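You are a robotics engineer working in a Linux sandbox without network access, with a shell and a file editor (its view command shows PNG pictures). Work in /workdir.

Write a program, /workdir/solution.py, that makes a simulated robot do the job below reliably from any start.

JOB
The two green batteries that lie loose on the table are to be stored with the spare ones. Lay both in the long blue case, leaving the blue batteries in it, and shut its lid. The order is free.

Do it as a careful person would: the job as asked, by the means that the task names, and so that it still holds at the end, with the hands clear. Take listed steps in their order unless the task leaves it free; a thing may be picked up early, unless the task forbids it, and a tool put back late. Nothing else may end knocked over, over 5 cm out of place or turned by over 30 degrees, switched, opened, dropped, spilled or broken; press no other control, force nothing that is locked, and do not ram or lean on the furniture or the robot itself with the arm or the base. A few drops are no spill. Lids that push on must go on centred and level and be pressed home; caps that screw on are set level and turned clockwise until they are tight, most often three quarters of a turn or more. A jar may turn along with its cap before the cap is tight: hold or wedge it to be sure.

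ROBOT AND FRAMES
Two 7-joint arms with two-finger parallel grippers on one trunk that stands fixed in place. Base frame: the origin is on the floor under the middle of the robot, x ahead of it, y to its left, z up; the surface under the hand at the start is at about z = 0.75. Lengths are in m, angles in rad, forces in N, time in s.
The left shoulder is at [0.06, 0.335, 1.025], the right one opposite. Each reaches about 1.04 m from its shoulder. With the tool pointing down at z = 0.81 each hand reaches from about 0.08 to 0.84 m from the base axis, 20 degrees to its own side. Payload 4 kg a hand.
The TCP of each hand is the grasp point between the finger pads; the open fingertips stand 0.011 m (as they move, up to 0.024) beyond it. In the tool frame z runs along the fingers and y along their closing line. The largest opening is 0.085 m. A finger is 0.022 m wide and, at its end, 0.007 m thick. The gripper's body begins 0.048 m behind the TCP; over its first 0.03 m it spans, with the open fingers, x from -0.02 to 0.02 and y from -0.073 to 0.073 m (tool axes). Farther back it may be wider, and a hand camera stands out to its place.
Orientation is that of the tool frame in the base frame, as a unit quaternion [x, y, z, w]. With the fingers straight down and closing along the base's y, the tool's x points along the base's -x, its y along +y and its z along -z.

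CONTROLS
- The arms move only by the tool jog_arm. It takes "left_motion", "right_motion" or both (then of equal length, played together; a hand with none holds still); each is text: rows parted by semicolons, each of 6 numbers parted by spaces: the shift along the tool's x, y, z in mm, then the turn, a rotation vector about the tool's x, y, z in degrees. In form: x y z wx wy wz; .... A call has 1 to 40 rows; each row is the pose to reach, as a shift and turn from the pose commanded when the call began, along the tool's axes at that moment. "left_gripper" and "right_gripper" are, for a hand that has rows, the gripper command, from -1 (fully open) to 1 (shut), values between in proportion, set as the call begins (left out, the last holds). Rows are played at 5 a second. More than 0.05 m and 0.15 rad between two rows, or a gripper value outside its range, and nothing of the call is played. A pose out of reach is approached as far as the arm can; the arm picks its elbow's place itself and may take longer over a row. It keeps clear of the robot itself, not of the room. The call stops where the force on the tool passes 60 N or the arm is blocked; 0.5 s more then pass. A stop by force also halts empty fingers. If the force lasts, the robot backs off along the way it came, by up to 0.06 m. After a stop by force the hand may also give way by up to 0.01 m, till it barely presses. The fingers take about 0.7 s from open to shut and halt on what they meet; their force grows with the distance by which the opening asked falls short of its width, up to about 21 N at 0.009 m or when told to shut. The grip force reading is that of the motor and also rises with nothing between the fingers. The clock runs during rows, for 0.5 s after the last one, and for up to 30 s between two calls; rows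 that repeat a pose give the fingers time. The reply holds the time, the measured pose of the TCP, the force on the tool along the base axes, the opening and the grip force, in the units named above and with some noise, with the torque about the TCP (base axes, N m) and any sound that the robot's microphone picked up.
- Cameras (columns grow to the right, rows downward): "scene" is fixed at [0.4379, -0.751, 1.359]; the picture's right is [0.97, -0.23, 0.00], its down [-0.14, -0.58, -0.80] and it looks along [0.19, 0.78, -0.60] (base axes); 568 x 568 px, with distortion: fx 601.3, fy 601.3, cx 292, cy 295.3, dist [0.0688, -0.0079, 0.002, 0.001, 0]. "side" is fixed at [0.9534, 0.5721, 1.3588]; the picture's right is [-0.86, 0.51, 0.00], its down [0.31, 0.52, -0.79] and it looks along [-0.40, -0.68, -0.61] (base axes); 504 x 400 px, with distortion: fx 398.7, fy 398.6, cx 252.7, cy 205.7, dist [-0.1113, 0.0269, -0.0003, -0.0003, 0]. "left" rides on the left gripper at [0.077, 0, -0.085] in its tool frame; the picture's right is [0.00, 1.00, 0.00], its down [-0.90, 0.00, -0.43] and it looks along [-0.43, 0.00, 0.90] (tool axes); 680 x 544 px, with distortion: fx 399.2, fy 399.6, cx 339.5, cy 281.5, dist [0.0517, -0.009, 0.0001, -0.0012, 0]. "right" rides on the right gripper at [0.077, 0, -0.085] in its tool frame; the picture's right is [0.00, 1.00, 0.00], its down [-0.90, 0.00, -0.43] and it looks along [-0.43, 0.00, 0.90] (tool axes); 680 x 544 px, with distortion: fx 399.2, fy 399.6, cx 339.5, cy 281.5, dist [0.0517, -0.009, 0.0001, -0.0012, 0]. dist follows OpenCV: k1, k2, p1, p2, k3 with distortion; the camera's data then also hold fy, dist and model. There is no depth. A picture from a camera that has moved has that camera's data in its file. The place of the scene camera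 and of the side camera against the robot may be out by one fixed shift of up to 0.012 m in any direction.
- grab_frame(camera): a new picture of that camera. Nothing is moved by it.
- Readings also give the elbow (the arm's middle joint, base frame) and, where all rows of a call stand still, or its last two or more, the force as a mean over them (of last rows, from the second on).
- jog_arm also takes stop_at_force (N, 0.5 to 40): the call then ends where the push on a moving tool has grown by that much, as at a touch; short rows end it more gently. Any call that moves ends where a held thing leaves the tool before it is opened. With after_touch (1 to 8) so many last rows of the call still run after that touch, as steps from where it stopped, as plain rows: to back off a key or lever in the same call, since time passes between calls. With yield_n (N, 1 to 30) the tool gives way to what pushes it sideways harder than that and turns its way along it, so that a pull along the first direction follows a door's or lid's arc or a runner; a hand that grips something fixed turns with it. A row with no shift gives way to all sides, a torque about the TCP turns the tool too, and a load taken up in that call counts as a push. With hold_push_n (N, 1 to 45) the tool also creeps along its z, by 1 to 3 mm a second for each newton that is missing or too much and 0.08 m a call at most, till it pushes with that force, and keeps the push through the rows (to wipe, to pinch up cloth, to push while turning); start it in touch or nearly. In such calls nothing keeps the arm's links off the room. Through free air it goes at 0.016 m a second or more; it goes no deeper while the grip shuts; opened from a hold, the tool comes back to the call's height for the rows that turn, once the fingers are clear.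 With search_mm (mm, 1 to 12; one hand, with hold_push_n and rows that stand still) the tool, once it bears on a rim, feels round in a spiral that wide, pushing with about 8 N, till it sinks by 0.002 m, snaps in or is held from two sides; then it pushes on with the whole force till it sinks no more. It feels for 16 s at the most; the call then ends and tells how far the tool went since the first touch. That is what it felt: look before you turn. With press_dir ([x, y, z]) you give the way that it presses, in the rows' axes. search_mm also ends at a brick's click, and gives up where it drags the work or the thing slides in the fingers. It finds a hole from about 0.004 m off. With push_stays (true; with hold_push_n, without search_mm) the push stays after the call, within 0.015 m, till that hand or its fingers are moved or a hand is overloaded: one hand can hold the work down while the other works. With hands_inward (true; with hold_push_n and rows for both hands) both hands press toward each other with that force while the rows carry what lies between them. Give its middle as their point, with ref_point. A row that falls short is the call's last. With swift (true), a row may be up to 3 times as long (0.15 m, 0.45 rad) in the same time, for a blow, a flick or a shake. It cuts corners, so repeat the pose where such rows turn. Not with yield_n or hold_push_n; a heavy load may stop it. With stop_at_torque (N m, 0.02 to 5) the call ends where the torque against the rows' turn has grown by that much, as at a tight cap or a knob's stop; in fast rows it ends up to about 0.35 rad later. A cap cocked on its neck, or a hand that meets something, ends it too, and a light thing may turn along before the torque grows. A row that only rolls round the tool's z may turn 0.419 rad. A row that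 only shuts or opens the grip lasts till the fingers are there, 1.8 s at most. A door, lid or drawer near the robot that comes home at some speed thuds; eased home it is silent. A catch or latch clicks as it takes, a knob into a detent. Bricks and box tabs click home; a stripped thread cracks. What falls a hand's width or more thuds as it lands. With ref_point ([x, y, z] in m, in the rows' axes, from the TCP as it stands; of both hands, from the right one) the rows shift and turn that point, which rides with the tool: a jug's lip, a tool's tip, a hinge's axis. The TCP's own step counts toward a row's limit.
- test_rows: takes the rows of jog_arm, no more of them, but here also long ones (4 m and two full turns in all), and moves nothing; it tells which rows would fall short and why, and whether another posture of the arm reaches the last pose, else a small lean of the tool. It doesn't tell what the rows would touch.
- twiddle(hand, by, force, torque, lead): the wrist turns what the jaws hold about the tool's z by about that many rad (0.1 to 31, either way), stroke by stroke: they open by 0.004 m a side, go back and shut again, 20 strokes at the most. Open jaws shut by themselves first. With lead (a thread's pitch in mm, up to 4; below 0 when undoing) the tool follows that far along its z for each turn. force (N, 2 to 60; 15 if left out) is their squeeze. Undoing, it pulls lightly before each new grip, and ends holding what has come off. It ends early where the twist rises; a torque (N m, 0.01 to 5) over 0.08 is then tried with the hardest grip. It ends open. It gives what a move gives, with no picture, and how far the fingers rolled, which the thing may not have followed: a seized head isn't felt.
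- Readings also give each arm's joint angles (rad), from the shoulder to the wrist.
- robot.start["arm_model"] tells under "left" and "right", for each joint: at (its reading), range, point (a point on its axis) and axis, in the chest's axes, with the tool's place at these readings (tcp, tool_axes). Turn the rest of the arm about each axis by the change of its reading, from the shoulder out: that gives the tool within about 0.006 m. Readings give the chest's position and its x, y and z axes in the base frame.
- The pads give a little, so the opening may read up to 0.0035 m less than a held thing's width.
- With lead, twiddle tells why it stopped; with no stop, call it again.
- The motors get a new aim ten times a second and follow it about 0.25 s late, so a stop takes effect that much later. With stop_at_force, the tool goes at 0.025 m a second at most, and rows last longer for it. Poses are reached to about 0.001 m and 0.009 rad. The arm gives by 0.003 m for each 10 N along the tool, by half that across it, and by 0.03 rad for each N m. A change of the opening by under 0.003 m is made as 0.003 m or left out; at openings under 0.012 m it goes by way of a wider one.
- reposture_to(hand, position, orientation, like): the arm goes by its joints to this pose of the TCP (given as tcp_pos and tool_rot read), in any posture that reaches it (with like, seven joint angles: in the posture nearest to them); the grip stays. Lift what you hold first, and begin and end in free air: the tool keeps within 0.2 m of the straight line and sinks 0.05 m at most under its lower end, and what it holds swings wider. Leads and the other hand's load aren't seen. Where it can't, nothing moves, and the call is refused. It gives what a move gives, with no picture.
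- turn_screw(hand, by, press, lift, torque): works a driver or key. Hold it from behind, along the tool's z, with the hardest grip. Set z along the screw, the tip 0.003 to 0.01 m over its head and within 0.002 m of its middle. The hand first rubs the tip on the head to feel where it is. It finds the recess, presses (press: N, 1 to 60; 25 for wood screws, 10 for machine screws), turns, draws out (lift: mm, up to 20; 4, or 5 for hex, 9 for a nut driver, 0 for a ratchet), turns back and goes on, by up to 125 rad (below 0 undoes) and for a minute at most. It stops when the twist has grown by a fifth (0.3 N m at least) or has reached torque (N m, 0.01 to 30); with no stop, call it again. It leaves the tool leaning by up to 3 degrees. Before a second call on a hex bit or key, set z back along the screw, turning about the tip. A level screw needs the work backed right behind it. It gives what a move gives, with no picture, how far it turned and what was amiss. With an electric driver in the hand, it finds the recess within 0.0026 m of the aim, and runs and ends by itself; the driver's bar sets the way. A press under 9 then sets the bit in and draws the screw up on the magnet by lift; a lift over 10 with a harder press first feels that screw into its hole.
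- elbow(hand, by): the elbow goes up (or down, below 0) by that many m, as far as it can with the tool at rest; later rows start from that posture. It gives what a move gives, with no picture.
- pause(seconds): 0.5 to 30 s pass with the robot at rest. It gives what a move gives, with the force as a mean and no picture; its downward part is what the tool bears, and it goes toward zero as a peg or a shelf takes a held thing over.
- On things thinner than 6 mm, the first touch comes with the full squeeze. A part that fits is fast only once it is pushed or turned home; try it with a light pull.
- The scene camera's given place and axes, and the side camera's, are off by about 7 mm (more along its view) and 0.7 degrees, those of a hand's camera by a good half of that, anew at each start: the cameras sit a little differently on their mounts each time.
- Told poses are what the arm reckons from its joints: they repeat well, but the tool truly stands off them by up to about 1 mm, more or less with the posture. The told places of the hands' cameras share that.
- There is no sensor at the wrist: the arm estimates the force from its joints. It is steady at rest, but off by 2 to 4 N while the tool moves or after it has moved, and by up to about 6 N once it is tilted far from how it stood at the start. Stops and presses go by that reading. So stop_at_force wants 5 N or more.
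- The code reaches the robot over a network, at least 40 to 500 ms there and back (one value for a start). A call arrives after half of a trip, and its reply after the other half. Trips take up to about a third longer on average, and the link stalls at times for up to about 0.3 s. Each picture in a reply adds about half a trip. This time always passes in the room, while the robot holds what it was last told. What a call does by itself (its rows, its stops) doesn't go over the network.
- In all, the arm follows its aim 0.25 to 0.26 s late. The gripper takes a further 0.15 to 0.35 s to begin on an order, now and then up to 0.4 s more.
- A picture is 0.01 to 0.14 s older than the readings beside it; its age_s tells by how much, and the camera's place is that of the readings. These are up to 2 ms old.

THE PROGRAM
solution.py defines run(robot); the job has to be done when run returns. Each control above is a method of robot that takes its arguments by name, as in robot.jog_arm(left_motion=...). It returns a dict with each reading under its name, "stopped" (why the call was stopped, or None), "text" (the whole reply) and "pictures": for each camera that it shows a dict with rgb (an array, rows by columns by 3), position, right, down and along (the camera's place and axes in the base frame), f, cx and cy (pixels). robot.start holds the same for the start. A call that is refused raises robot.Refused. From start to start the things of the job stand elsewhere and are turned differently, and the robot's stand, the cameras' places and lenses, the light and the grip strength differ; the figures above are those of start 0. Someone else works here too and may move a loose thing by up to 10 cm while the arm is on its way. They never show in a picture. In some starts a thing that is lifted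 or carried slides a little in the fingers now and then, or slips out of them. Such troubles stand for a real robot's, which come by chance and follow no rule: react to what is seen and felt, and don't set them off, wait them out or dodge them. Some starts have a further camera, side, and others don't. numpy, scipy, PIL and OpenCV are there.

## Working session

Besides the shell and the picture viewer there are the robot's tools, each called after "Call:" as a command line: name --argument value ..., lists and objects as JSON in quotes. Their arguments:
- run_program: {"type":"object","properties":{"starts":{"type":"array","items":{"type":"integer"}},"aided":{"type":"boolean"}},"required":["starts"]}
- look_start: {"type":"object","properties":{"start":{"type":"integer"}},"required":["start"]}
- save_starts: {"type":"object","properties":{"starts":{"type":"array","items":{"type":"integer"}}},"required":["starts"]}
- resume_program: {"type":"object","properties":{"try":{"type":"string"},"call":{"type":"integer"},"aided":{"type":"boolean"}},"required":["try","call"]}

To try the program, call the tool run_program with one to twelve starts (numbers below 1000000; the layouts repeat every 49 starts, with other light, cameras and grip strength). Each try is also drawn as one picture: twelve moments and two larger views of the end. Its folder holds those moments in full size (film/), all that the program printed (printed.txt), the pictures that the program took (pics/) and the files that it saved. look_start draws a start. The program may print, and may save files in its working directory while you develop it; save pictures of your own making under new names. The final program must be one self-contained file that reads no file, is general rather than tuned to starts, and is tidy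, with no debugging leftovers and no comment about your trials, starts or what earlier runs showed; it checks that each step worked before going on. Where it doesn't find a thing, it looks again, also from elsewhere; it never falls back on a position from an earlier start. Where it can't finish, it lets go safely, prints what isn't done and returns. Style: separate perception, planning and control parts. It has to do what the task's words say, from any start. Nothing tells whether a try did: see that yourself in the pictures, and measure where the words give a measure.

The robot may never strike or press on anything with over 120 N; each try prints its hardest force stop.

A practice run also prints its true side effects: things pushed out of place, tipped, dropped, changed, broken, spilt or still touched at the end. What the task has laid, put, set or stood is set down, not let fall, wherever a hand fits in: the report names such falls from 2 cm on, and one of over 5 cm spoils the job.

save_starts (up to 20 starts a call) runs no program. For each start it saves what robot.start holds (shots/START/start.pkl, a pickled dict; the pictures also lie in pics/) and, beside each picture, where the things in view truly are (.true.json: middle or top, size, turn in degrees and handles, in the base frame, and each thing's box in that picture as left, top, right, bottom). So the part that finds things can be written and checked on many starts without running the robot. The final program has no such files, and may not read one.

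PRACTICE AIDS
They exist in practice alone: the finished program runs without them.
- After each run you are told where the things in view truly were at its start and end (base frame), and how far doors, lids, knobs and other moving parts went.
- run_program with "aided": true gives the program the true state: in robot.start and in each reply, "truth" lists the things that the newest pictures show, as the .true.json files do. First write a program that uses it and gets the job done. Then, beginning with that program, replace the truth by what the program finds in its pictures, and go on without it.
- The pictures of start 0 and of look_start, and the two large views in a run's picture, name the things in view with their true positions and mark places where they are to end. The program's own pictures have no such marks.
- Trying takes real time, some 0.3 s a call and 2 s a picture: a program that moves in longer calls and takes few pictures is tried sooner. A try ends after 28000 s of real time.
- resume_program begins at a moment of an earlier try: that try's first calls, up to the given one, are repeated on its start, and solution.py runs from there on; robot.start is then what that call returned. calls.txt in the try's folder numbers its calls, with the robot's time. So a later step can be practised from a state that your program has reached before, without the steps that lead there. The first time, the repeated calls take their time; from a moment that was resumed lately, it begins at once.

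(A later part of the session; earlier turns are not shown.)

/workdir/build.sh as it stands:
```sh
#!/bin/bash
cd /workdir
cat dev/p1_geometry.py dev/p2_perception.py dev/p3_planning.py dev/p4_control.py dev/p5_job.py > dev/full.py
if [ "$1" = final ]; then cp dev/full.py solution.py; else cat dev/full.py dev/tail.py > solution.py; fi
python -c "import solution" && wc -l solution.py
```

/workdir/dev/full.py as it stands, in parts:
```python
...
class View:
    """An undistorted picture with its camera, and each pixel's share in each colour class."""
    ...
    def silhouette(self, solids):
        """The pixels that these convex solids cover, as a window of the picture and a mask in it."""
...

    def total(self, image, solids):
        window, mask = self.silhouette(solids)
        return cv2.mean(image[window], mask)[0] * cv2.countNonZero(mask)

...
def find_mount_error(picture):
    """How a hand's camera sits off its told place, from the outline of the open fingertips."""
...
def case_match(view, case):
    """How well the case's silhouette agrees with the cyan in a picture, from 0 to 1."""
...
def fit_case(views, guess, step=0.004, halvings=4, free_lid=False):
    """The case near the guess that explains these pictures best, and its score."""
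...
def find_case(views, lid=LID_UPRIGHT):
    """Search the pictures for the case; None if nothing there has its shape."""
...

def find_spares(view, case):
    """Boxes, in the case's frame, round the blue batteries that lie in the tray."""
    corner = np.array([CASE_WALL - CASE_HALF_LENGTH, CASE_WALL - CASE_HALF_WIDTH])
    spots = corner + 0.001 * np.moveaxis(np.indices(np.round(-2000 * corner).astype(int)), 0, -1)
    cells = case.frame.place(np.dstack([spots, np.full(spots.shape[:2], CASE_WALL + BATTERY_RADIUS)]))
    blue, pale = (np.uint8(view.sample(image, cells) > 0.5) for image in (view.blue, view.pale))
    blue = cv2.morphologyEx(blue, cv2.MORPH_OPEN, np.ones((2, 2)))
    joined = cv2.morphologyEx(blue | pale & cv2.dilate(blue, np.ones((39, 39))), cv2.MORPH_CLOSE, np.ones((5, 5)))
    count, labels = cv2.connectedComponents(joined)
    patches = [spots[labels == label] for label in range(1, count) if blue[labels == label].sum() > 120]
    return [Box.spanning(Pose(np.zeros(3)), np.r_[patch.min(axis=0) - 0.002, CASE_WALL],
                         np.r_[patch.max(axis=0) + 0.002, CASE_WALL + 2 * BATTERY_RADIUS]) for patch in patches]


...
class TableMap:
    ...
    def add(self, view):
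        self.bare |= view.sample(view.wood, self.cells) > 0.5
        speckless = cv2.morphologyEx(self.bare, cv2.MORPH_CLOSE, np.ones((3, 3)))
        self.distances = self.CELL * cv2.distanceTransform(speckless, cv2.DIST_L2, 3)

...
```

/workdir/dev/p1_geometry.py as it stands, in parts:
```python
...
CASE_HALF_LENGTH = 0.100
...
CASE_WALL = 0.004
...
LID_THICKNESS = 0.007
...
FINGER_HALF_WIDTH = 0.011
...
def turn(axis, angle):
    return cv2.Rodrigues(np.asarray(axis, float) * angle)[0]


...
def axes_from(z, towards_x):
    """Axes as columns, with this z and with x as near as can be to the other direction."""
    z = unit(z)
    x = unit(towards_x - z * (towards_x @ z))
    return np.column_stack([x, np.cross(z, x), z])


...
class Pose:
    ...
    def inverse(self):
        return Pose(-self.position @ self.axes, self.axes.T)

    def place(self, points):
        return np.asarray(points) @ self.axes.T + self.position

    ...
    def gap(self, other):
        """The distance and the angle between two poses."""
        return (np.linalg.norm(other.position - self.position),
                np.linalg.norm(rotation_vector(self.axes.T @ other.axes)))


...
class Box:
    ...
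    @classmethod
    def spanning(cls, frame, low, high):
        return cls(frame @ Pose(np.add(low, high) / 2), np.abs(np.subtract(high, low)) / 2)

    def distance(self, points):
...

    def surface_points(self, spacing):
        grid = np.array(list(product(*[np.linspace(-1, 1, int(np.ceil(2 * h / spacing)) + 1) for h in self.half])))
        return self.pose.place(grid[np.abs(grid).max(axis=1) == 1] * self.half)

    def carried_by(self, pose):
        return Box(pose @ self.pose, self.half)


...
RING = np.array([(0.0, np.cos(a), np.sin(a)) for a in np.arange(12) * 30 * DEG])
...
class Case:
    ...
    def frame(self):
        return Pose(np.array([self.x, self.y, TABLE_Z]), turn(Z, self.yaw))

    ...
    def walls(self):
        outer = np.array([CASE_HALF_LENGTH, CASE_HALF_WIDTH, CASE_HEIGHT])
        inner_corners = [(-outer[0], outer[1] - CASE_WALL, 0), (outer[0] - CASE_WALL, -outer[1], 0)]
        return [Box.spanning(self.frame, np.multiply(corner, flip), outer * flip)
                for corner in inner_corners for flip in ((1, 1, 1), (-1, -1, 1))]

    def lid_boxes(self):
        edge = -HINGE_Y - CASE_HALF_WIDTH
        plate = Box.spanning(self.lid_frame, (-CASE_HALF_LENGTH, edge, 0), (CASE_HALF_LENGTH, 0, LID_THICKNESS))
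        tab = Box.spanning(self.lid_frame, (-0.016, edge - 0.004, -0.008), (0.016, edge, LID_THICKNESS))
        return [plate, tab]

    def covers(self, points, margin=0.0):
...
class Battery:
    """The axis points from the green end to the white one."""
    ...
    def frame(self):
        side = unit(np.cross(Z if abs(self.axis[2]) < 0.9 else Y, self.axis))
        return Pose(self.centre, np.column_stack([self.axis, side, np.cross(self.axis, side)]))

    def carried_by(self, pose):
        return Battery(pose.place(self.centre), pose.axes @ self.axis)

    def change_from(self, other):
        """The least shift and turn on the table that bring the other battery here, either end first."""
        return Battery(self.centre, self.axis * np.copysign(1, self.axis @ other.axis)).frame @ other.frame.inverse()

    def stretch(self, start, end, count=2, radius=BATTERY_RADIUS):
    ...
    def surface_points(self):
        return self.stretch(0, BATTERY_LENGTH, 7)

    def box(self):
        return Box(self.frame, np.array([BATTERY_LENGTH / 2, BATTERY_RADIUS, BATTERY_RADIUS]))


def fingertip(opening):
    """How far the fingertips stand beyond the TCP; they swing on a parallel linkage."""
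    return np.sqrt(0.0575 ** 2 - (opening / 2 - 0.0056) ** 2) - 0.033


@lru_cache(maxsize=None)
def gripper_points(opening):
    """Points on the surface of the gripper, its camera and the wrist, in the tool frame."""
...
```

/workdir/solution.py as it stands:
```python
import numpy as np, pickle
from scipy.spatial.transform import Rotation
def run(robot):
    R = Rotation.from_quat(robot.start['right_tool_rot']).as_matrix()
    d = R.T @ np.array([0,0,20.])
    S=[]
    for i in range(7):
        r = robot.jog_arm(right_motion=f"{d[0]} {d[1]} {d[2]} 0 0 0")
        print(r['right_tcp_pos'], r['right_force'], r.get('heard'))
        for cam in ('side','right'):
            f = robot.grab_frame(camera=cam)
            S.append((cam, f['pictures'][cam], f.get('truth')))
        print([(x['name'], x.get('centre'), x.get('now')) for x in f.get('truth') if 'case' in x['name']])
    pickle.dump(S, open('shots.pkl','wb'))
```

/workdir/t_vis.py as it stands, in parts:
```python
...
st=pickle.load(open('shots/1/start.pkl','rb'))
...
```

```bash
cd /workdir && cut -c1-230 runs/006_start2/printed.txt
```

```text
 find_case: 0.7432 -0.0503 y410.4 lid 80.0 (0.4s)
 find_batteries: ['[ 0.8247 -0.2878  0.757 ] y-128 m1.00', '[0.9612 0.2188 0.757 ] y-138 m0.92'] (0.1s)
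 find_batteries: [] (0.0s)
 find_batteries: ['[0.9593 0.2154 0.757 ] y-143 m0.71'] (0.0s)
 find_batteries: ['[ 0.8394 -0.2822  0.757 ] y-135 m1.00', '[0.983 0.219 0.757] y-145 m1.00'] (0.1s)
  #1 t7.5 repo l [0.3202, 0.4596, 1.0547] F[0.5, -0.6, 1.4] w0.0852 q[-0.4, -0.0, 0.1, 1.9, 0.0, 1.3, 0.5]  
  #2 t8.3 jog_ l [0.3202, 0.4596, 1.0549] F[0.6, -0.7, 1.5] w0.0852 q[-0.4, -0.0, 0.1, 1.9, 0.0, 1.3, 0.5]  
  #3 t16.3 repo r [0.711, -0.0989, 0.9497] F[-0.7, 2.3, 1.2] w0.0852 q[0.3, 0.7, -0.0, 1.4, -0.2, 0.6, -0.2]  
  #4 t18.1 jog_ r [0.7123, -0.099, 0.9002] F[-1.5, 1.9, -0.7] w0.0852 q[0.2, 0.7, -0.1, 1.4, -0.3, 0.5, -0.1]  
  #5 shot 0 right remote[0.821, -0.282, 0.757]y-132.0 remote[0.965, 0.219, 0.757]y-142.0 blue c[0.716, -0.024, 0.809]y79.9 blue c[0.744, -0.047, 0.76]y50.0 notebo[0.88, -0.48, 0.756]y-6.0
 note_case True 0.7445 -0.0463 y410.1 lid 80.0 m0.98
 find_batteries: ['[0.964  0.2187 0.757 ] y-142 m0.42'] (0.0s)
The case holds 0 of the 2 green batteries.
 plan_transfer: pitch 54 ends False over 0.0 direct False left cost 2.4 goal [0.9489 0.2105 0.7745] tilt 54 reach 0.703 (3.2s)
  #6 t22.8 jog_ r [0.7108, -0.099, 0.9501] F[0.2, 1.7, -1.0] w0.0852 q[0.3, 0.7, -0.0, 1.4, -0.2, 0.6, -0.2]  
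  #7 t25.7 repo r [0.3198, -0.4601, 1.0555] F[0.4, 0.9, 0.0] w0.0852 q[-0.3, -0.0, 0.1, 1.9, 0.0, 1.3, 0.5]  
  #8 t26.6 jog_ r [0.3203, -0.4599, 1.0553] F[0.7, 0.6, -0.2] w0.0852 q[-0.3, -0.0, 0.1, 1.9, 0.0, 1.3, 0.5]  
 home_in left cost 2.4 goal [0.9489 0.2105 0.7745] tilt 54 reach 0.703
  #9 t33.1 repo l [0.8776, 0.1766, 0.9495] F[-0.1, 0.5, 1.7] w0.0852 q[0.4, 1.0, 0.0, 0.9, 1.0, 0.8, -1.5]  
  #10 t34.7 jog_ l [0.8772, 0.1768, 0.8998] F[-0.1, 0.4, 0.5] w0.0415 q[0.4, 1.1, 0.1, 1.0, 1.1, 0.7, -1.6]  
  #11 shot 1 left remote[0.821, -0.282, 0.757]y-132.0 remote[0.965, 0.219, 0.757]y-142.0 blue c[0.716, -0.024, 0.809]y79.9 blue c[0.744, -0.047, 0.76]y50.0 plush [0.967, 0.467, 0.778]yNone pink c[1.138, 0.009, 0.777]y-0.0 pink c[1
 find_batteries: ['[0.9639 0.2193 0.757 ] y-140 m1.00', '[1.0815 0.5401 0.757 ] y69 m0.38'] (0.1s)
 plan_transfer: pitch 54 ends False over 0.0 direct False left cost 2.7 goal [0.9537 0.214  0.7745] tilt 54 reach 0.715 (3.3s)
 home_in left cost 2.7 goal [0.9537 0.214  0.7745] tilt 54 reach 0.715
  #12 t39.3 jog_ l [0.8836, 0.178, 0.8994] F[-0.4, 0.8, 1.5] w0.0415 q[0.4, 1.1, 0.1, 0.9, 1.0, 0.8, -1.6]  
  #13 shot 2 left remote[0.821, -0.282, 0.757]y-132.0 remote[0.965, 0.219, 0.757]y-142.0 blue c[0.716, -0.024, 0.809]y79.9 blue c[0.744, -0.047, 0.76]y50.0 plush [0.967, 0.467, 0.778]yNone pink c[1.138, 0.009, 0.777]y-0.0 pink c[1
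 find_batteries: ['[0.9639 0.2195 0.757 ] y-141 m1.00', '[1.0805 0.5393 0.757 ] y67 m0.43'] (0.1s)
  #14 t42.2 jog_ l [0.9531, 0.2144, 0.8028] F[-1.2, 0.7, 1.2] w0.0415 q[0.3, 1.4, 0.0, 0.5, 1.0, 0.7, -1.4]  
  #15 shot 3 left remote[0.821, -0.282, 0.757]y-132.0 remote[0.965, 0.219, 0.757]y-142.0 blue c[0.716, -0.024, 0.809]y79.9 plush [0.967, 0.467, 0.778]yNone pink c[1.138, 0.009, 0.777]y-0.0 pink c[1.139, 0.009, 0.761]y-94.0 blue c[
 find_batteries: ['[0.9638 0.2181 0.757 ] y-141 m1.00'] (0.0s)
  #16 t45.4 jog_ l [0.9535, 0.2129, 0.774] F[0.0, 1.1, 1.9] w0.0415 q[0.3, 1.4, 0.1, 0.5, 1.0, 0.7, -1.4]  
  #17 t46.7 jog_ l [0.9537, 0.2133, 0.7748] F[0.0, 0.7, 2.0] w0.0139 q[0.3, 1.4, 0.1, 0.5, 1.0, 0.7, -1.4]  
  #18 t49.7 jog_ l [0.8827, 0.1777, 0.9006] F[0.2, 0.3, 0.7] w0.0139 q[0.4, 1.1, 0.1, 0.9, 1.1, 0.7, -1.6]  
  #19 shot 4 left remote[0.821, -0.282, 0.757]y-132.0 remote[0.894, 0.184, 0.883]y-153.0 blue c[0.716, -0.024, 0.809]y79.9 blue c[0.744, -0.047, 0.76]y50.0 plush [0.967, 0.467, 0.778]yNone pink c[1.138, 0.009, 0.777]y-0.0 pink c[1
 find_held: [ 4.6  0.  29.8] [0.58 0.   0.81] m0.22 world [0.9067 0.1898 0.8869] y27 (0.0s)
 home_in left cost 2.0 goal [0.6102 0.0758 0.7794] tilt 45 reach 0.544
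  #20 t51.2 jog_ l [0.8823, 0.1782, 0.9503] F[0.6, 1.2, -0.3] w0.0139 q[0.4, 1.0, 0.0, 0.9, 1.0, 0.8, -1.5]  
  #21 t53.6 repo l [0.5579, 0.0346, 0.9494] F[0.3, 1.0, 1.1] w0.0139 q[0.9, 0.7, -0.0, 1.4, 0.9, 1.2, -1.8]  
  #22 t54.6 jog_ l [0.5583, 0.0345, 0.8998] F[-0.3, 0.3, 1.3] w0.0139 q[0.9, 0.8, -0.0, 1.5, 0.9, 1.1, -1.9]  
  #23 shot 5 left remote[0.821, -0.282, 0.757]y-132.0 remote[0.564, 0.042, 0.88]y-151.0 blue c[0.716, -0.024, 0.809]y79.9 blue c[0.744, -0.047, 0.76]y50.0
 find_held: [ 4.6  0.  29.8] [0.58 0.   0.81] m0.20 world [0.5781 0.0487 0.8821] y30 (0.0s)
  #24 t57.0 jog_ l [0.6099, 0.0764, 0.8066] F[-0.7, 0.6, 1.6] w0.0139 q[0.8, 1.0, 0.1, 1.5, 1.0, 0.9, -2.0]  
  #25 shot 6 left remote[0.821, -0.282, 0.757]y-132.0 remote[0.617, 0.083, 0.788]y-151.0 blue c[0.716, -0.024, 0.809]y79.9 blue c[0.744, -0.047, 0.76]y50.0
 find_held: [ 4.6  0.  30.8] [0.58 0.   0.81] m0.19 world [0.6303 0.0911 0.7882] y30 (0.0s)
  #26 t60.3 jog_ l [0.61, 0.0752, 0.7807] F[-0.3, 1.4, 4.0] w0.0139 q[0.8, 1.0, 0.1, 1.5, 1.0, 0.9, -2.0]  
  #27 t61.6 jog_ l [0.6101, 0.0753, 0.7795] F[-0.7, 0.7, 2.3] w0.0221 q[0.8, 1.0, 0.1, 1.5, 1.0, 0.9, -2.0]  
  #28 t64.2 jog_ l [0.5575, 0.0336, 0.9006] F[0.3, 1.7, 0.2] w0.0221 q[0.9, 0.8, -0.0, 1.5, 0.9, 1.1, -1.9]  
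 plan_transfer: pitch 15 ends False over 0.013 direct True right cost 0.9 goal [0.614  0.0808 0.7817] tilt 15 reach 0.613 (3.3s)
  #29 t68.7 jog_ l [0.557, 0.0353, 0.9501] F[0.1, 0.6, 0.4] w0.0221 q[0.9, 0.7, -0.0, 1.4, 0.9, 1.2, -1.8]  
  #30 t76.0 repo l [0.3194, 0.4595, 1.0544] F[-1.0, 0.2, 0.6] w0.0221 q[-0.3, -0.0, 0.1, 1.9, 0.0, 1.3, 0.5]  
  #31 t77.7 jog_ l [0.3197, 0.4595, 1.0543] F[-0.8, 0.2, 0.7] w0.0847 q[-0.3, -0.0, 0.1, 1.9, 0.0, 1.3, 0.5]  
 home_in right cost 0.9 goal [0.614  0.0808 0.7817] tilt 15 reach 0.613
  #32 t81.8 repo r [0.5943, 0.0683, 0.9496] F[0.1, 0.8, -1.3] w0.0852 q[0.7, 0.7, 0.0, 1.1, 0.0, 1.0, -0.1]  
  #33 t84.2 jog_ r [0.5934, 0.0691, 0.9006] F[0.3, 0.2, -0.4] w0.0336 q[0.7, 0.8, 0.0, 1.2, 0.0, 0.9, -0.2]  
  #34 shot 7 right remote[0.821, -0.282, 0.757]y-132.0 remote[0.616, 0.082, 0.757]y-150.0 blue c[0.716, -0.024, 0.809]y79.9 blue c[0.744, -0.047, 0.76]y50.0
 find_batteries: ['[0.615  0.0827 0.757 ] y-150 m1.00'] (0.0s)
 plan_transfer: pitch 15 ends False over 0.013 direct True right cost 0.9 goal [0.5991 0.0734 0.7777] tilt 15 reach 0.596 (3.0s)
 home_in right cost 0.9 goal [0.5991 0.0734 0.7777] tilt 15 reach 0.596
  #35 t88.5 jog_ r [0.5779, 0.0614, 0.9002] F[0.0, 1.0, -0.7] w0.0336 q[0.7, 0.7, 0.0, 1.3, 0.0, 0.9, -0.2]  
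  #36 shot 8 right remote[0.821, -0.282, 0.757]y-132.0 remote[0.616, 0.082, 0.757]y-150.0 blue c[0.716, -0.024, 0.809]y79.9 blue c[0.744, -0.047, 0.76]y50.0
 find_batteries: ['[0.6151 0.0824 0.757 ] y-149 m1.00'] (0.0s)
  #37 t90.7 jog_ r [0.5996, 0.0732, 0.8062] F[1.9, 2.4, 0.2] w0.0336 q[0.7, 0.9, 0.0, 1.2, 0.0, 0.7, -0.1]  
  #38 shot 9 right remote[0.821, -0.282, 0.757]y-132.0 remote[0.616, 0.082, 0.757]y-150.0 blue c[0.716, -0.024, 0.809]y79.9 blue c[0.744, -0.047, 0.76]y50.0
 find_batteries: ['[0.615  0.0823 0.757 ] y-150 m1.00'] (0.0s)
  #39 t94.0 jog_ r [0.599, 0.0731, 0.7777] F[0.2, 2.3, -1.2] w0.0336 q[0.7, 1.0, 0.0, 1.3, 0.0, 0.7, -0.2]  
  #40 t95.3 jog_ r [0.5988, 0.073, 0.7777] F[0.1, 2.2, -1.0] w0.0139 q[0.7, 1.0, 0.0, 1.3, 0.0, 0.7, -0.2]  
  #41 t97.8 jog_ r [0.5775, 0.061, 0.9005] F[0.6, -0.8, -1.8] w0.0139 q[0.7, 0.7, 0.0, 1.3, 0.0, 0.9, -0.2]  
  #42 shot 10 right remote[0.821, -0.282, 0.757]y-132.0 remote[0.594, 0.07, 0.879]y-151.0 blue c[0.716, -0.024, 0.809]y79.9 blue c[0.744, -0.047, 0.76]y50.0
 find_held: [27.5  0.  30.8] [0.83 0.   0.56] m0.30 world [0.6074 0.0782 0.8779] y30 (0.0s)
 home_in right cost 5.5 goal [ 0.7864 -0.0357  0.7889] tilt 33 reach 0.629
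  #43 t99.5 jog_ r [0.5775, 0.061, 0.9509] F[-2.9, 1.1, -2.0] w0.0139 q[0.7, 0.7, 0.0, 1.2, 0.0, 1.0, -0.2]  
  #44 t106.1 repo r [0.7523, -0.0652, 0.9502] F[1.3, 1.3, -1.3] w0.0139 q[0.2, 0.8, -0.0, 1.2, -0.3, 0.7, 1.8]  
  #45 t107.2 jog_ r [0.7531, -0.0649, 0.9002] F[-0.8, 0.8, 0.5] w0.0139 q[0.2, 0.8, -0.1, 1.2, -0.3, 0.6, 1.9]  
  #46 shot 11 right remote[0.821, -0.282, 0.757]y-132.0 remote[0.759, -0.044, 0.881]y-77.0 blue c[0.716, -0.024, 0.809]y79.9 blue c[0.744, -0.047, 0.76]y50.0 pink c[1.138, 0.009, 0.777]y-0.0 pink c[1.139, 0.009, 0.761]y-94.0
 find_held: [27.5  0.  30.8] [0.83 0.   0.56] m1.00 world [ 0.7555 -0.029   0.88  ] y95 (0.0s)
 note_case True 0.7435 -0.0476 y409.6 lid 80.0 m0.99
  #47 t109.7 jog_ r [0.7855, -0.0372, 0.8175] F[0.8, 3.7, 0.6] w0.0139 q[0.3, 1.0, -0.1, 1.1, -0.3, 0.5, 1.9]  
  #48 shot 12 right remote[0.821, -0.282, 0.757]y-132.0 remote[0.792, -0.016, 0.798]y-77.0 blue c[0.716, -0.024, 0.809]y79.9 blue c[0.744, -0.047, 0.76]y50.0 pink c[1.138, 0.009, 0.777]y-0.0 pink c[1.139, 0.009, 0.761]y-94.0
 find_held: [27.2  0.  31. ] [0.83 0.   0.56] m1.00 world [ 0.7881 -0.0016  0.7969] y95 (0.0s)
 note_case True 0.7435 -0.0476 y409.8 lid 80.0 m0.99
  #49 t112.9 jog_ r [0.7865, -0.0367, 0.7946] F[-2.6, 0.0, 5.4] w0.0139 q[0.3, 1.1, -0.1, 1.1, -0.3, 0.5, 1.9]  
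  #50 t114.6 jog_ r [0.7864, -0.0368, 0.7945] F[-1.4, 0.3, -0.7] w0.0221 q[0.3, 1.1, -0.1, 1.1, -0.3, 0.5, 1.9]  
  #51 t117.1 jog_ r [0.7515, -0.0664, 0.8998] F[-0.2, 1.6, -0.1] w0.0221 q[0.2, 0.8, -0.1, 1.2, -0.3, 0.6, 1.9]  
  #52 t118.2 jog_ r [0.7511, -0.067, 0.95] F[-1.1, 1.2, -0.7] w0.0221 q[0.2, 0.8, -0.1, 1.2, -0.3, 0.7, 1.8]  
  #53 t124.8 repo r [0.7119, -0.0965, 0.9502] F[-2.3, 1.7, 1.2] w0.0221 q[0.3, 0.7, 0.0, 1.4, -0.3, 0.6, -0.2]  
  #54 t126.4 jog_ r [0.7113, -0.096, 0.8998] F[-0.7, 0.7, -1.4] w0.0852 q[0.3, 0.7, -0.0, 1.4, -0.3, 0.5, -0.1]  
  #55 shot 13 right remote[0.821, -0.282, 0.757]y-132.0 remote[0.769, -0.013, 0.761]y-90.0 blue c[0.717, -0.024, 0.809]y79.9 blue c[0.744, -0.047, 0.76]y50.0 notebo[0.88, -0.48, 0.756]y-6.0
 note_case True 0.7435 -0.0466 y409.9 lid 79.4 m0.99
 find_batteries: ['[ 0.7683 -0.0135  0.761 ] y-90 m1.00'] (0.0s)
The case holds 1 of the 2 green batteries.
 plan_transfer: None (2.9s)
 plan_push: right cost 0.4 goal [ 0.7328 -0.0694  0.844 ] tilt 12 reach 0.669 (0.1s)
 home_in right cost 0.4 goal [ 0.7328 -0.0694  0.844 ] tilt 12 reach 0.669
  #56 t130.8 jog_ r [0.7119, -0.0963, 0.9495] F[-1.4, 0.2, -2.1] w0.0852 q[0.3, 0.7, 0.0, 1.4, -0.3, 0.6, -0.2]  
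  #57 t133.7 repo r [0.7274, -0.0717, 0.9505] F[0.2, -0.3, -1.2] w0.0852 q[0.4, 0.9, 0.0, 0.7, -0.0, 1.3, -0.0]  
  #58 t135.3 jog_ r [0.7276, -0.0717, 0.9007] F[-1.3, 0.3, -1.1] w0.0 q[0.4, 1.0, 0.0, 0.8, -0.0, 1.2, -0.0]  
  #59 shot 14 right remote[0.821, -0.282, 0.757]y-132.0 remote[0.769, -0.013, 0.761]y-90.0 blue c[0.717, -0.024, 0.809]y79.9 blue c[0.744, -0.047, 0.76]y50.0 pink c[1.138, 0.009, 0.777]y-0.0 pink c[1.139, 0.009, 0.761]y-94.0
 note_case True 0.7442 -0.0466 y409.9 lid 79.4 m0.99
  #60 t136.9 jog_ r [0.7333, -0.069, 0.872] F[0.8, -0.3, -0.5] w0.0 q[0.4, 1.0, 0.0, 0.8, -0.0, 1.1, -0.0]  
  #61 shot 15 right remote[0.821, -0.282, 0.757]y-132.0 remote[0.769, -0.013, 0.761]y-90.0 blue c[0.717, -0.024, 0.809]y79.9 blue c[0.744, -0.047, 0.76]y50.0 pink c[1.138, 0.009, 0.777]y-0.0 pink c[1.139, 0.009, 0.761]y-94.0
 note_case True 0.7440 -0.0471 y409.9 lid 79.4 m0.99
  #62 t138.7 jog_ r [0.7331, -0.0701, 0.8446] F[0.3, 1.9, 0.1] w0.0 q[0.4, 1.0, 0.0, 0.9, -0.0, 1.0, -0.0]  
  #63 t141.4 jog_ r [0.7094, -0.0494, 0.8533] F[0.1, 0.1, -0.2] w0.0 q[0.4, 1.0, 0.0, 0.9, 0.0, 1.0, -0.1]  
  #64 t143.6 jog_ r [0.7283, -0.072, 0.9] F[2.2, 0.8, -1.0] w0.0 q[0.4, 1.0, 0.0, 0.8, 0.0, 1.2, -0.0]  
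  #65 t144.9 jog_ r [0.7161, -0.0632, 0.9001] F[0.3, 1.1, -0.1] w0.0852 q[0.3, 0.8, -0.1, 1.2, -0.0, 0.7, 0.2]  
  #66 shot 16 right remote[0.821, -0.282, 0.757]y-132.0 remote[0.769, -0.013, 0.761]y-90.0 blue c[0.711, -0.019, 0.808]y90.7 blue c[0.744, -0.047, 0.76]y50.0 pink c[1.138, 0.009, 0.777]y-0.0
 note_case True 0.7460 -0.0491 y409.9 lid 93.0 m0.95
 find_batteries: ['[ 0.7684 -0.0135  0.761 ] y-90 m1.00'] (0.0s)
The case holds 1 of the 2 green batteries.
 plan_transfer: pitch 30 ends False over 0.0 direct True right cost 0.4 goal [ 0.8209 -0.2925  0.7779] tilt 30 reach 0.670 (1.7s)
 home_in right cost 0.4 goal [ 0.8209 -0.2925  0.7779] tilt 30 reach 0.670
  #67 t148.2 jog_ r [0.7162, -0.0631, 0.9507] F[0.4, -0.7, -0.9] w0.0852 q[0.3, 0.7, -0.1, 1.2, -0.0, 0.8, 0.2]  
  #68 t152.1 repo r [0.7917, -0.3296, 0.9501] F[-0.4, 1.0, -2.4] w0.0852 q[-0.2, 0.9, -0.0, 0.8, -0.5, 1.2, 1.2]  
  #69 t153.7 jog_ r [0.7917, -0.3294, 0.9001] F[-1.7, 2.9, 0.4] w0.0341 q[-0.2, 1.0, -0.1, 0.9, -0.5, 1.1, 1.3]  
  #70 shot 17 right remote[0.821, -0.282, 0.757]y-132.0 remote[0.769, -0.013, 0.761]y-90.0 blue c[0.711, -0.019, 0.808]y90.7 notebo[0.88, -0.48, 0.756]y-6.0 blue c[0.744, -0.047, 0.76]y50.0 batter[1.11, -0.4, 0.764]y-102.0 doubtf[
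 find_batteries: ['[ 0.8198 -0.283   0.757 ] y-131 m1.00'] (0.0s)
 plan_transfer: pitch 30 ends False over 0.0 direct True right cost 0.4 goal [ 0.8158 -0.2876  0.7779] tilt 30 reach 0.658 (1.9s)
 home_in right cost 0.4 goal [ 0.8158 -0.2876  0.7779] tilt 30 reach 0.658
  #71 t156.8 jog_ r [0.7845, -0.3228, 0.9006] F[-1.8, 2.4, 0.0] w0.0341 q[-0.2, 0.9, -0.0, 1.0, -0.5, 1.0, 1.2]  
  #72 shot 18 right remote[0.821, -0.282, 0.757]y-132.0 remote[0.769, -0.013, 0.761]y-90.0 blue c[0.711, -0.019, 0.808]y90.7 notebo[0.88, -0.48, 0.756]y-6.0 blue c[0.744, -0.047, 0.76]y50.0 batter[1.11, -0.4, 0.764]y-102.0 doubtf[
 find_batteries: ['[ 0.8197 -0.2821  0.757 ] y-132 m1.00'] (0.0s)
  #73 t159.2 jog_ r [0.816, -0.2866, 0.8066] F[-2.1, 0.3, -0.7] w0.0341 q[-0.1, 1.1, -0.1, 0.9, -0.5, 0.9, 1.2]  
  #74 shot 19 right remote[0.821, -0.282, 0.757]y-132.0 remote[0.769, -0.013, 0.761]y-90.0 blue c[0.711, -0.019, 0.808]y90.7 notebo[0.88, -0.48, 0.756]y-6.0 blue c[0.744, -0.047, 0.76]y50.0 batter[1.11, -0.4, 0.764]y-102.0 doubtf[
 find_batteries: ['[ 0.8209 -0.2819  0.757 ] y-132 m1.00'] (0.0s)
  #75 t162.5 jog_ r [0.817, -0.2867, 0.7775] F[-0.7, 1.5, -1.0] w0.0341 q[-0.1, 1.1, -0.1, 0.9, -0.5, 0.8, 1.3]  
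  #76 t163.9 jog_ r [0.8171, -0.2868, 0.7778] F[-0.6, 1.5, -0.9] w0.0139 q[-0.1, 1.1, -0.1, 0.9, -0.5, 0.8, 1.3]  
  #77 t166.6 jog_ r [0.7854, -0.3213, 0.9001] F[-1.4, 1.6, -0.7] w0.0139 q[-0.2, 0.9, -0.0, 1.0, -0.5, 1.0, 1.2]  
  #78 shot 20 right remote[0.789, -0.317, 0.88]y-132.0 remote[0.769, -0.013, 0.761]y-90.0 blue c[0.711, -0.019, 0.808]y90.7 notebo[0.88, -0.48, 0.756]y-6.0 blue c[0.744, -0.047, 0.76]y50.0 batter[1.11, -0.4, 0.764]y-102.0 doubtf[0
 find_held: [ 6.8  0.  33.4] [0.81 0.   0.59] m0.18 world [ 0.8005 -0.3044  0.8746] y48 (0.0s)
 home_in right cost 2.1 goal [ 0.7359 -0.0644  0.7856] tilt 40 reach 0.680
  #79 t169.3 jog_ r [0.736, -0.1206, 0.9002] F[-0.2, 1.9, -0.7] w0.0139 q[-0.0, 1.1, -0.2, 0.7, -0.6, 1.3, 1.1]  
  #80 shot 21 right remote[0.733, -0.11, 0.881]y-117.0 remote[0.769, -0.013, 0.761]y-90.0 blue c[0.711, -0.019, 0.808]y90.7 blue c[0.744, -0.047, 0.76]y50.0 notebo[0.88, -0.48, 0.756]y-6.0 pink c[1.138, 0.009, 0.777]y-0.0 pink c[1
 find_held: [ 7.3  0.  33.9] [0.81 0.   0.59] m0.70 world [ 0.7398 -0.0939  0.8784] y65 (0.0s)
 note_case True 0.7450 -0.0476 y410.4 lid 93.0 m0.97
  #81 t171.7 jog_ r [0.7352, -0.064, 0.8134] F[2.1, 0.3, 0.4] w0.0139 q[0.0, 1.2, -0.2, 0.8, -0.6, 1.2, 1.2]  
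  #82 shot 22 right remote[0.732, -0.054, 0.795]y-117.0 remote[0.769, -0.013, 0.761]y-90.0 blue c[0.711, -0.019, 0.808]y90.7 blue c[0.744, -0.047, 0.76]y50.0 pink c[1.138, 0.009, 0.777]y-0.0 pink c[1.139, 0.009, 0.761]y-94.0 noteb
 find_held: [ 6.8  0.  33.9] [0.81 0.   0.59] m0.73 world [ 0.7385 -0.0375  0.7914] y65 (0.0s)
 note_case True 0.7445 -0.0486 y410.1 lid 93.0 m0.97
  #83 t175.0 jog_ r [0.7344, -0.0642, 0.7859] F[-0.9, 2.0, 0.8] w0.0139 q[0.0, 1.3, -0.2, 0.8, -0.6, 1.1, 1.2]  
  #84 t176.6 jog_ r [0.7344, -0.0642, 0.7858] F[-0.8, 2.0, 1.0] w0.0221 q[0.0, 1.3, -0.2, 0.8, -0.6, 1.1, 1.2]  
  #85 t179.1 jog_ r [0.7348, -0.1204, 0.9001] F[3.6, 2.2, -0.8] w0.0221 q[-0.0, 1.1, -0.2, 0.7, -0.6, 1.3, 1.1]  
  #86 t180.1 jog_ r [0.7346, -0.1196, 0.9503] F[-0.4, 2.3, -1.5] w0.0221 q[-0.0, 1.1, -0.2, 0.7, -0.6, 1.4, 1.1]  
  #87 t183.7 repo r [0.7172, -0.0644, 0.9504] F[1.3, 2.3, -1.2] w0.0221 q[0.3, 0.7, -0.1, 1.2, -0.1, 0.8, 0.2]  
  #88 t185.3 jog_ r [0.7168, -0.0644, 0.9006] F[-1.9, 3.1, 2.3] w0.0852 q[0.3, 0.8, -0.1, 1.2, -0.1, 0.7, 0.2]  
  #89 shot 23 right remote[0.73, -0.053, 0.761]y-112.0 remote[0.769, -0.013, 0.761]y-90.0 blue c[0.711, -0.019, 0.808]y90.7 blue c[0.744, -0.047, 0.76]y50.0 pink c[1.138, 0.009, 0.777]y-0.0
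 note_case True 0.7437 -0.0476 y409.8 lid 90.7 m0.99
 find_batteries: ['[ 0.7681 -0.0137  0.761 ] y-90 m1.00', '[ 0.7295 -0.0535  0.761 ] y-112 m1.00'] (0.1s)
The case holds 2 of the 2 green batteries.
 plan_push: right cost 0.2 goal [ 0.6683 -0.0157  0.8512] tilt 12 reach 0.634 (0.0s)
 home_in right cost 0.2 goal [ 0.6683 -0.0157  0.8512] tilt 12 reach 0.634
  #90 t187.2 jog_ r [0.6638, -0.0169, 0.9006] F[-0.4, 0.9, -0.5] w0.0 q[0.5, 0.9, 0.1, 1.0, -0.0, 1.1, -0.1]  
  #91 shot 24 right remote[0.73, -0.053, 0.761]y-112.0 remote[0.769, -0.013, 0.761]y-90.0 blue c[0.711, -0.019, 0.808]y90.7 blue c[0.744, -0.047, 0.76]y50.0
 note_case True 0.7437 -0.0471 y409.8 lid 90.7 m0.99
  #92 t188.8 jog_ r [0.6685, -0.0152, 0.88] F[1.4, -0.6, -0.1] w0.0 q[0.5, 0.9, 0.1, 1.0, -0.0, 1.0, -0.1]  
  #93 shot 25 right remote[0.73, -0.053, 0.761]y-112.0 remote[0.769, -0.013, 0.761]y-90.0 blue c[0.711, -0.019, 0.808]y90.7 blue c[0.744, -0.047, 0.76]y50.0
 note_case True 0.7440 -0.0466 y409.8 lid 90.7 m0.99
  #94 t190.7 jog_ r [0.6688, -0.0145, 0.8514] F[1.1, -0.4, 0.5] w0.0 q[0.5, 0.9, 0.1, 1.1, -0.0, 1.0, -0.1]  
  #95 t198.0 jog_ r [0.7414, -0.0763, 0.8086] F[1.4, 1.5, 0.7] w0.0 q[0.4, 1.1, 0.0, 0.9, -0.0, 1.0, 0.0]  
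  #96 t200.0 jog_ r [0.7421, -0.0766, 0.8021] F[-1.9, 2.2, 4.1] w0.0 q[0.4, 1.1, 0.0, 0.9, -0.1, 1.0, 0.0]  {'heard': 'click'}
  #97 t200.9 jog_ r [0.7417, -0.0771, 0.8269] F[-0.4, 2.2, -1.3] w0.0 q[0.4, 1.1, 0.0, 0.8, -0.0, 1.0, 0.0]  
  #98 t202.6 jog_ r [0.7416, -0.077, 0.9497] F[-1.9, 0.1, -1.3] w0.0 q[0.4, 1.0, 0.1, 0.6, -0.0, 1.3, 0.0]  
  #99 t206.6 repo r [0.3193, -0.4601, 1.0547] F[1.2, 0.6, -0.7] w0.0 q[-0.4, -0.0, 0.1, 1.9, 0.0, 1.3, 0.5]  
  #100 t208.5 jog_ r [0.3195, -0.4601, 1.0547] F[1.3, 0.6, -0.6] w0.0852 q[-0.4, -0.0, 0.1, 1.9, 0.0, 1.3, 0.5]  
Done.
cpu 24.060975763
```

```bash
cd /workdir && ./build.sh && cat t_vis.py | head -40; cat > t_cls.py <<'EOF'
import pickle,sys,numpy as np,cv2
sys.path.insert(0,'dev')
import full as F
run=sys.argv[1]; idx=list(map(int,sys.argv[2].split(',')))
S=pickle.load(open(run+'/shots.pkl','rb')); st=pickle.load(open(run+'/start.pkl','rb'))
rows=[]
for i in idx:
    cam,pic,tr=S[i]
    me=F.find_mount_error(st['pictures'][cam])[0] if cam in('left','right') else None
    v=F.View(pic,me)
    im=(255*(v.rgb/255.)**0.75).astype(np.uint8)
    c=(v.wood[...,None]*[160,110,40]+v.cyan[...,None]*[0,220,220]+v.green[...,None]*[0,255,0]+v.blue[...,None]*[0,0,255]+v.pale[...,None]*[230,230,230]).clip(0,255).astype(np.uint8)
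    rows.append(np.hstack([cv2.resize(im,(680,544)),cv2.resize(c,(680,544))]))
cv2.imwrite('pics/m.png',np.vstack(rows)[...,::-1])
EOF
python t_cls.py runs/006_start0 6
```

```text
1362 solution.py
import sys,pickle,numpy as np
sys.path.insert(0,'dev')
from plan import *
S=pickle.load(open('runs/005_start1/shots.pkl','rb'))
st=pickle.load(open('shots/1/start.pkl','rb'))
me,q=find_mount_error(st['pictures']['right'])
ims=[]
for i in (4,5,10):
    cam,p,T=S[i];v=View(p,me)
    told=Pose(np.array(p['position']),np.column_stack([p['right'],p['down'],p['along']]));tool=told@Pose(CAMERA_POSITION,CAMERA_AXES).inverse()
    b=max(find_batteries(v,None),key=lambda x:x[1])[0] if i<10 else find_held(v,tool,Battery(np.array([0,0,0.019]),X))[0].carried_by(tool)
    e=BatteryEvidence(v,b.centre)
    im=np.ascontiguousarray((255*(v.rgb/255)**0.7).astype(np.uint8))
    for a,c in((0,GREEN_LENGTH),(GREEN_LENGTH,BATTERY_LENGTH)): cv2.polylines(im,[cv2.convexHull(v.project(b.stretch(a,c)).astype(np.int32))],True,(255,0,0),1)
    cl=(np.dstack([v.pale+0.4*v.wood,e.green+v.pale+0.25*v.wood+0.3*v.cyan,v.pale+v.cyan])*255).clip(0,255).astype(np.uint8)
    ims+=[im[250:480,260:420],cl[250:480,260:420]]
cv2.imwrite('pics/m.png',cv2.resize(np.hstack(ims),None,fx=2,fy=2,interpolation=0)[...,::-1])
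```

View /workdir/pics/m.png

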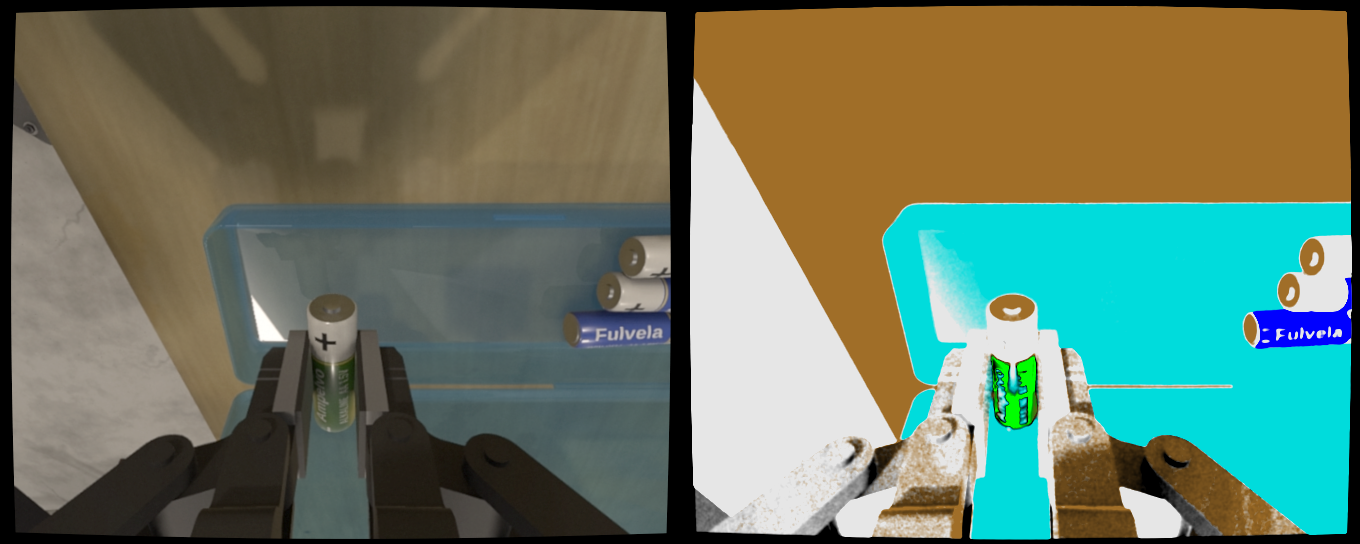

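```bash
cd /workdir && python - <<'EOF'
import re
p='dev/p1_geometry.py'; s=open(p).read()
i=s.index('@lru_cache(maxsize=None)\ndef gripper_points')
s=s[:i]+'''def finger_boxes(opening):
    """Both fingers with their links, in the tool frame."""
    inner, tip = opening / 2, fingertip(opening)

    def link(start, end, half_width, half_thickness):
        start, end = np.r_[0.0, start], np.r_[0.0, end]
        half = np.array([half_width, half_thickness, np.linalg.norm(end - start) / 2 + 0.003])
        return Box(Pose((start + end) / 2, axes_from(end - start, X)), half)

    heel = (inner + 0.028, tip - 0.046)
    knuckle = (0.058 + 0.22 * inner, -0.064 - 0.56 * inner)
    finger = [Box.spanning((-FINGER_HALF_WIDTH, inner, tip - 0.038), (FINGER_HALF_WIDTH, inner + 0.008, tip)),
              Box.spanning((-0.009, inner + 0.008, tip - 0.038), (0.009, inner + 0.0145, tip - 0.006)),
              link((inner + 0.012, tip - 0.044), heel, 0.0135, 0.006),
              link(heel, knuckle, 0.0135, 0.006),
              link((inner + 0.011, tip - 0.044), (0.013, -0.080), 0.0195, 0.006)]
    return finger + [box.carried_by(Pose(np.zeros(3), turn(Z, np.pi))) for box in finger]


@lru_cache(maxsize=None)
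def gripper_points(opening):
    """Points on the surface of the gripper, its camera and the wrist, in the tool frame."""
    body = [Box.spanning((-0.020, -0.025, -0.080), (0.020, 0.025, -0.048)),
            Box.spanning((-0.022, -0.043, -0.100), (0.022, 0.043, -0.070)),
            Box.spanning((-0.057, -0.020, -0.122), (-0.028, 0.020, -0.080)),
            Box.spanning((0.038, -0.008, -0.128), (0.062, 0.008, -0.100)),
            Box.spanning((0.060, -0.020, -0.122), (0.108, 0.020, -0.074)),
            Box.spanning((0.038, -0.046, -0.180), (0.085, 0.046, -0.128))]
    wrist = [0.042 * np.roll(RING, -1, axis=1) + z * Z for z in np.arange(-0.095, -0.23, -0.015)]
    return np.vstack([box.surface_points(0.008) for box in finger_boxes(opening)]
                     + [box.surface_points(0.012) for box in body] + wrist)
'''
s=s.replace('''    def spanning(cls, frame, low, high):
        return cls(frame @ Pose(np.add(low, high) / 2), np.abs(np.subtract(high, low)) / 2)
''','''    def spanning(cls, low, high):
        return cls(Pose(np.add(low, high) / 2), np.abs(np.subtract(high, low)) / 2)
''')
s=s.replace('''    def surface_points(self, spacing):
        grid''','''    def surface_points(self, spacing=1.0):
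        grid''')
s=s.replace("Box.spanning(self.frame, np.multiply(corner, flip), outer * flip)","Box.spanning(np.multiply(corner, flip), outer * flip).carried_by(self.frame)")
s=s.replace('''        plate = Box.spanning(self.lid_frame, (-CASE_HALF_LENGTH, edge, 0), (CASE_HALF_LENGTH, 0, LID_THICKNESS))
        tab = Box.spanning(self.lid_frame, (-0.016, edge - 0.004, -0.008), (0.016, edge, LID_THICKNESS))
        return [plate, tab]
''','''        plate = Box.spanning((-CASE_HALF_LENGTH, edge, 0), (CASE_HALF_LENGTH, 0, LID_THICKNESS))
        tab = Box.spanning((-0.016, edge - 0.004, -0.008), (0.016, edge, LID_THICKNESS))
        return [box.carried_by(self.lid_frame) for box in (plate, tab)]
''')
s=s.replace('''    def change_from(self, other):
        """The least shift and turn on the table that bring the other battery here, either end first."""
        return Battery(self.centre, self.axis * np.copysign(1, self.axis @ other.axis)).frame @ other.frame.inverse()
''','''    def pointing(self, direction):
        """The battery turned end for end, if that brings its axis nearer to the direction."""
        return Battery(self.centre, self.axis * np.copysign(1, self.axis @ direction))

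    def change_from(self, other):
        """The least shift and turn that bring the other battery here, either end first."""
        return self.pointing(other.axis).frame @ other.frame.inverse()
''')
open(p,'w').write(s)

p='dev/p2_perception.py'; s=open(p).read()
s=s.replace('''    return [Box.spanning(Pose(np.zeros(3)), np.r_[patch.min(axis=0) - 0.002, CASE_WALL],''','''    return [Box.spanning(np.r_[patch.min(axis=0) - 0.002, CASE_WALL],''')
s=s.replace('''    def total(self, image, solids):''','''    def disregard(self, solids):
        """Grey things, such as the fingers, take on the colours of the table and the floor: leave them out."""
        window, mask = self.silhouette(solids)
        for image in (self.wood, self.pale):
            image[window] *= 1 - mask

    def total(self, image, solids):''')
s=s.replace('''def find_spares(view, case):''','''def track_case(view, before, free_lid):
    """The case in a close picture, at or near the place where it stood before; None if it isn't there."""
    case, _ = fit_case([view], before, 0.002, 3, free_lid)
    unmoved = case.frame.gap(before.frame)[0] < 0.004
    return case if case_match(view, case) > (0.7 if unmoved else 0.88) else find_case([view], before.lid)


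def find_spares(view, case):''')
open(p,'w').write(s)
EOF
cat > t_mask.py <<'EOF'
import pickle,sys,numpy as np,cv2
sys.path.insert(0,'dev')
import full as F
rows=[]
for run,i,w in (('runs/006_start0',6,0.0141),('runs/006_start0',0,0.085),('runs/006_start0',3,0.0344),('runs/006_start2',15,0.0)):
    S=pickle.load(open(run+'/shots.pkl','rb')); st=pickle.load(open(run+'/start.pkl','rb'))
    cam,pic,tr=S[i]
    me=F.find_mount_error(st['pictures'][cam])[0]
    v=F.View(pic,me)
    tool=F.Pose(np.array(pic['position']),np.column_stack([pic['right'],pic['down'],pic['along']]))@F.Pose(F.CAMERA_POSITION,F.CAMERA_AXES).inverse()
    im=np.ascontiguousarray((255*(v.rgb/255.)**0.6).astype(np.uint8))
    win,m=v.silhouette([tool.place(b.surface_points()) for b in F.finger_boxes(w)])
    M=np.zeros(v.shape,np.uint8);M[win]=m
    cv2.drawContours(im,cv2.findContours(M,cv2.RETR_LIST,cv2.CHAIN_APPROX_NONE)[0],-1,(255,0,0),1)
    rows.append(im)
cv2.imwrite('pics/m.png',np.vstack([np.hstack(rows[:2]),np.hstack(rows[2:])])[...,::-1])
EOF
./build.sh && python t_mask.py
```

```text
1383 solution.py
```

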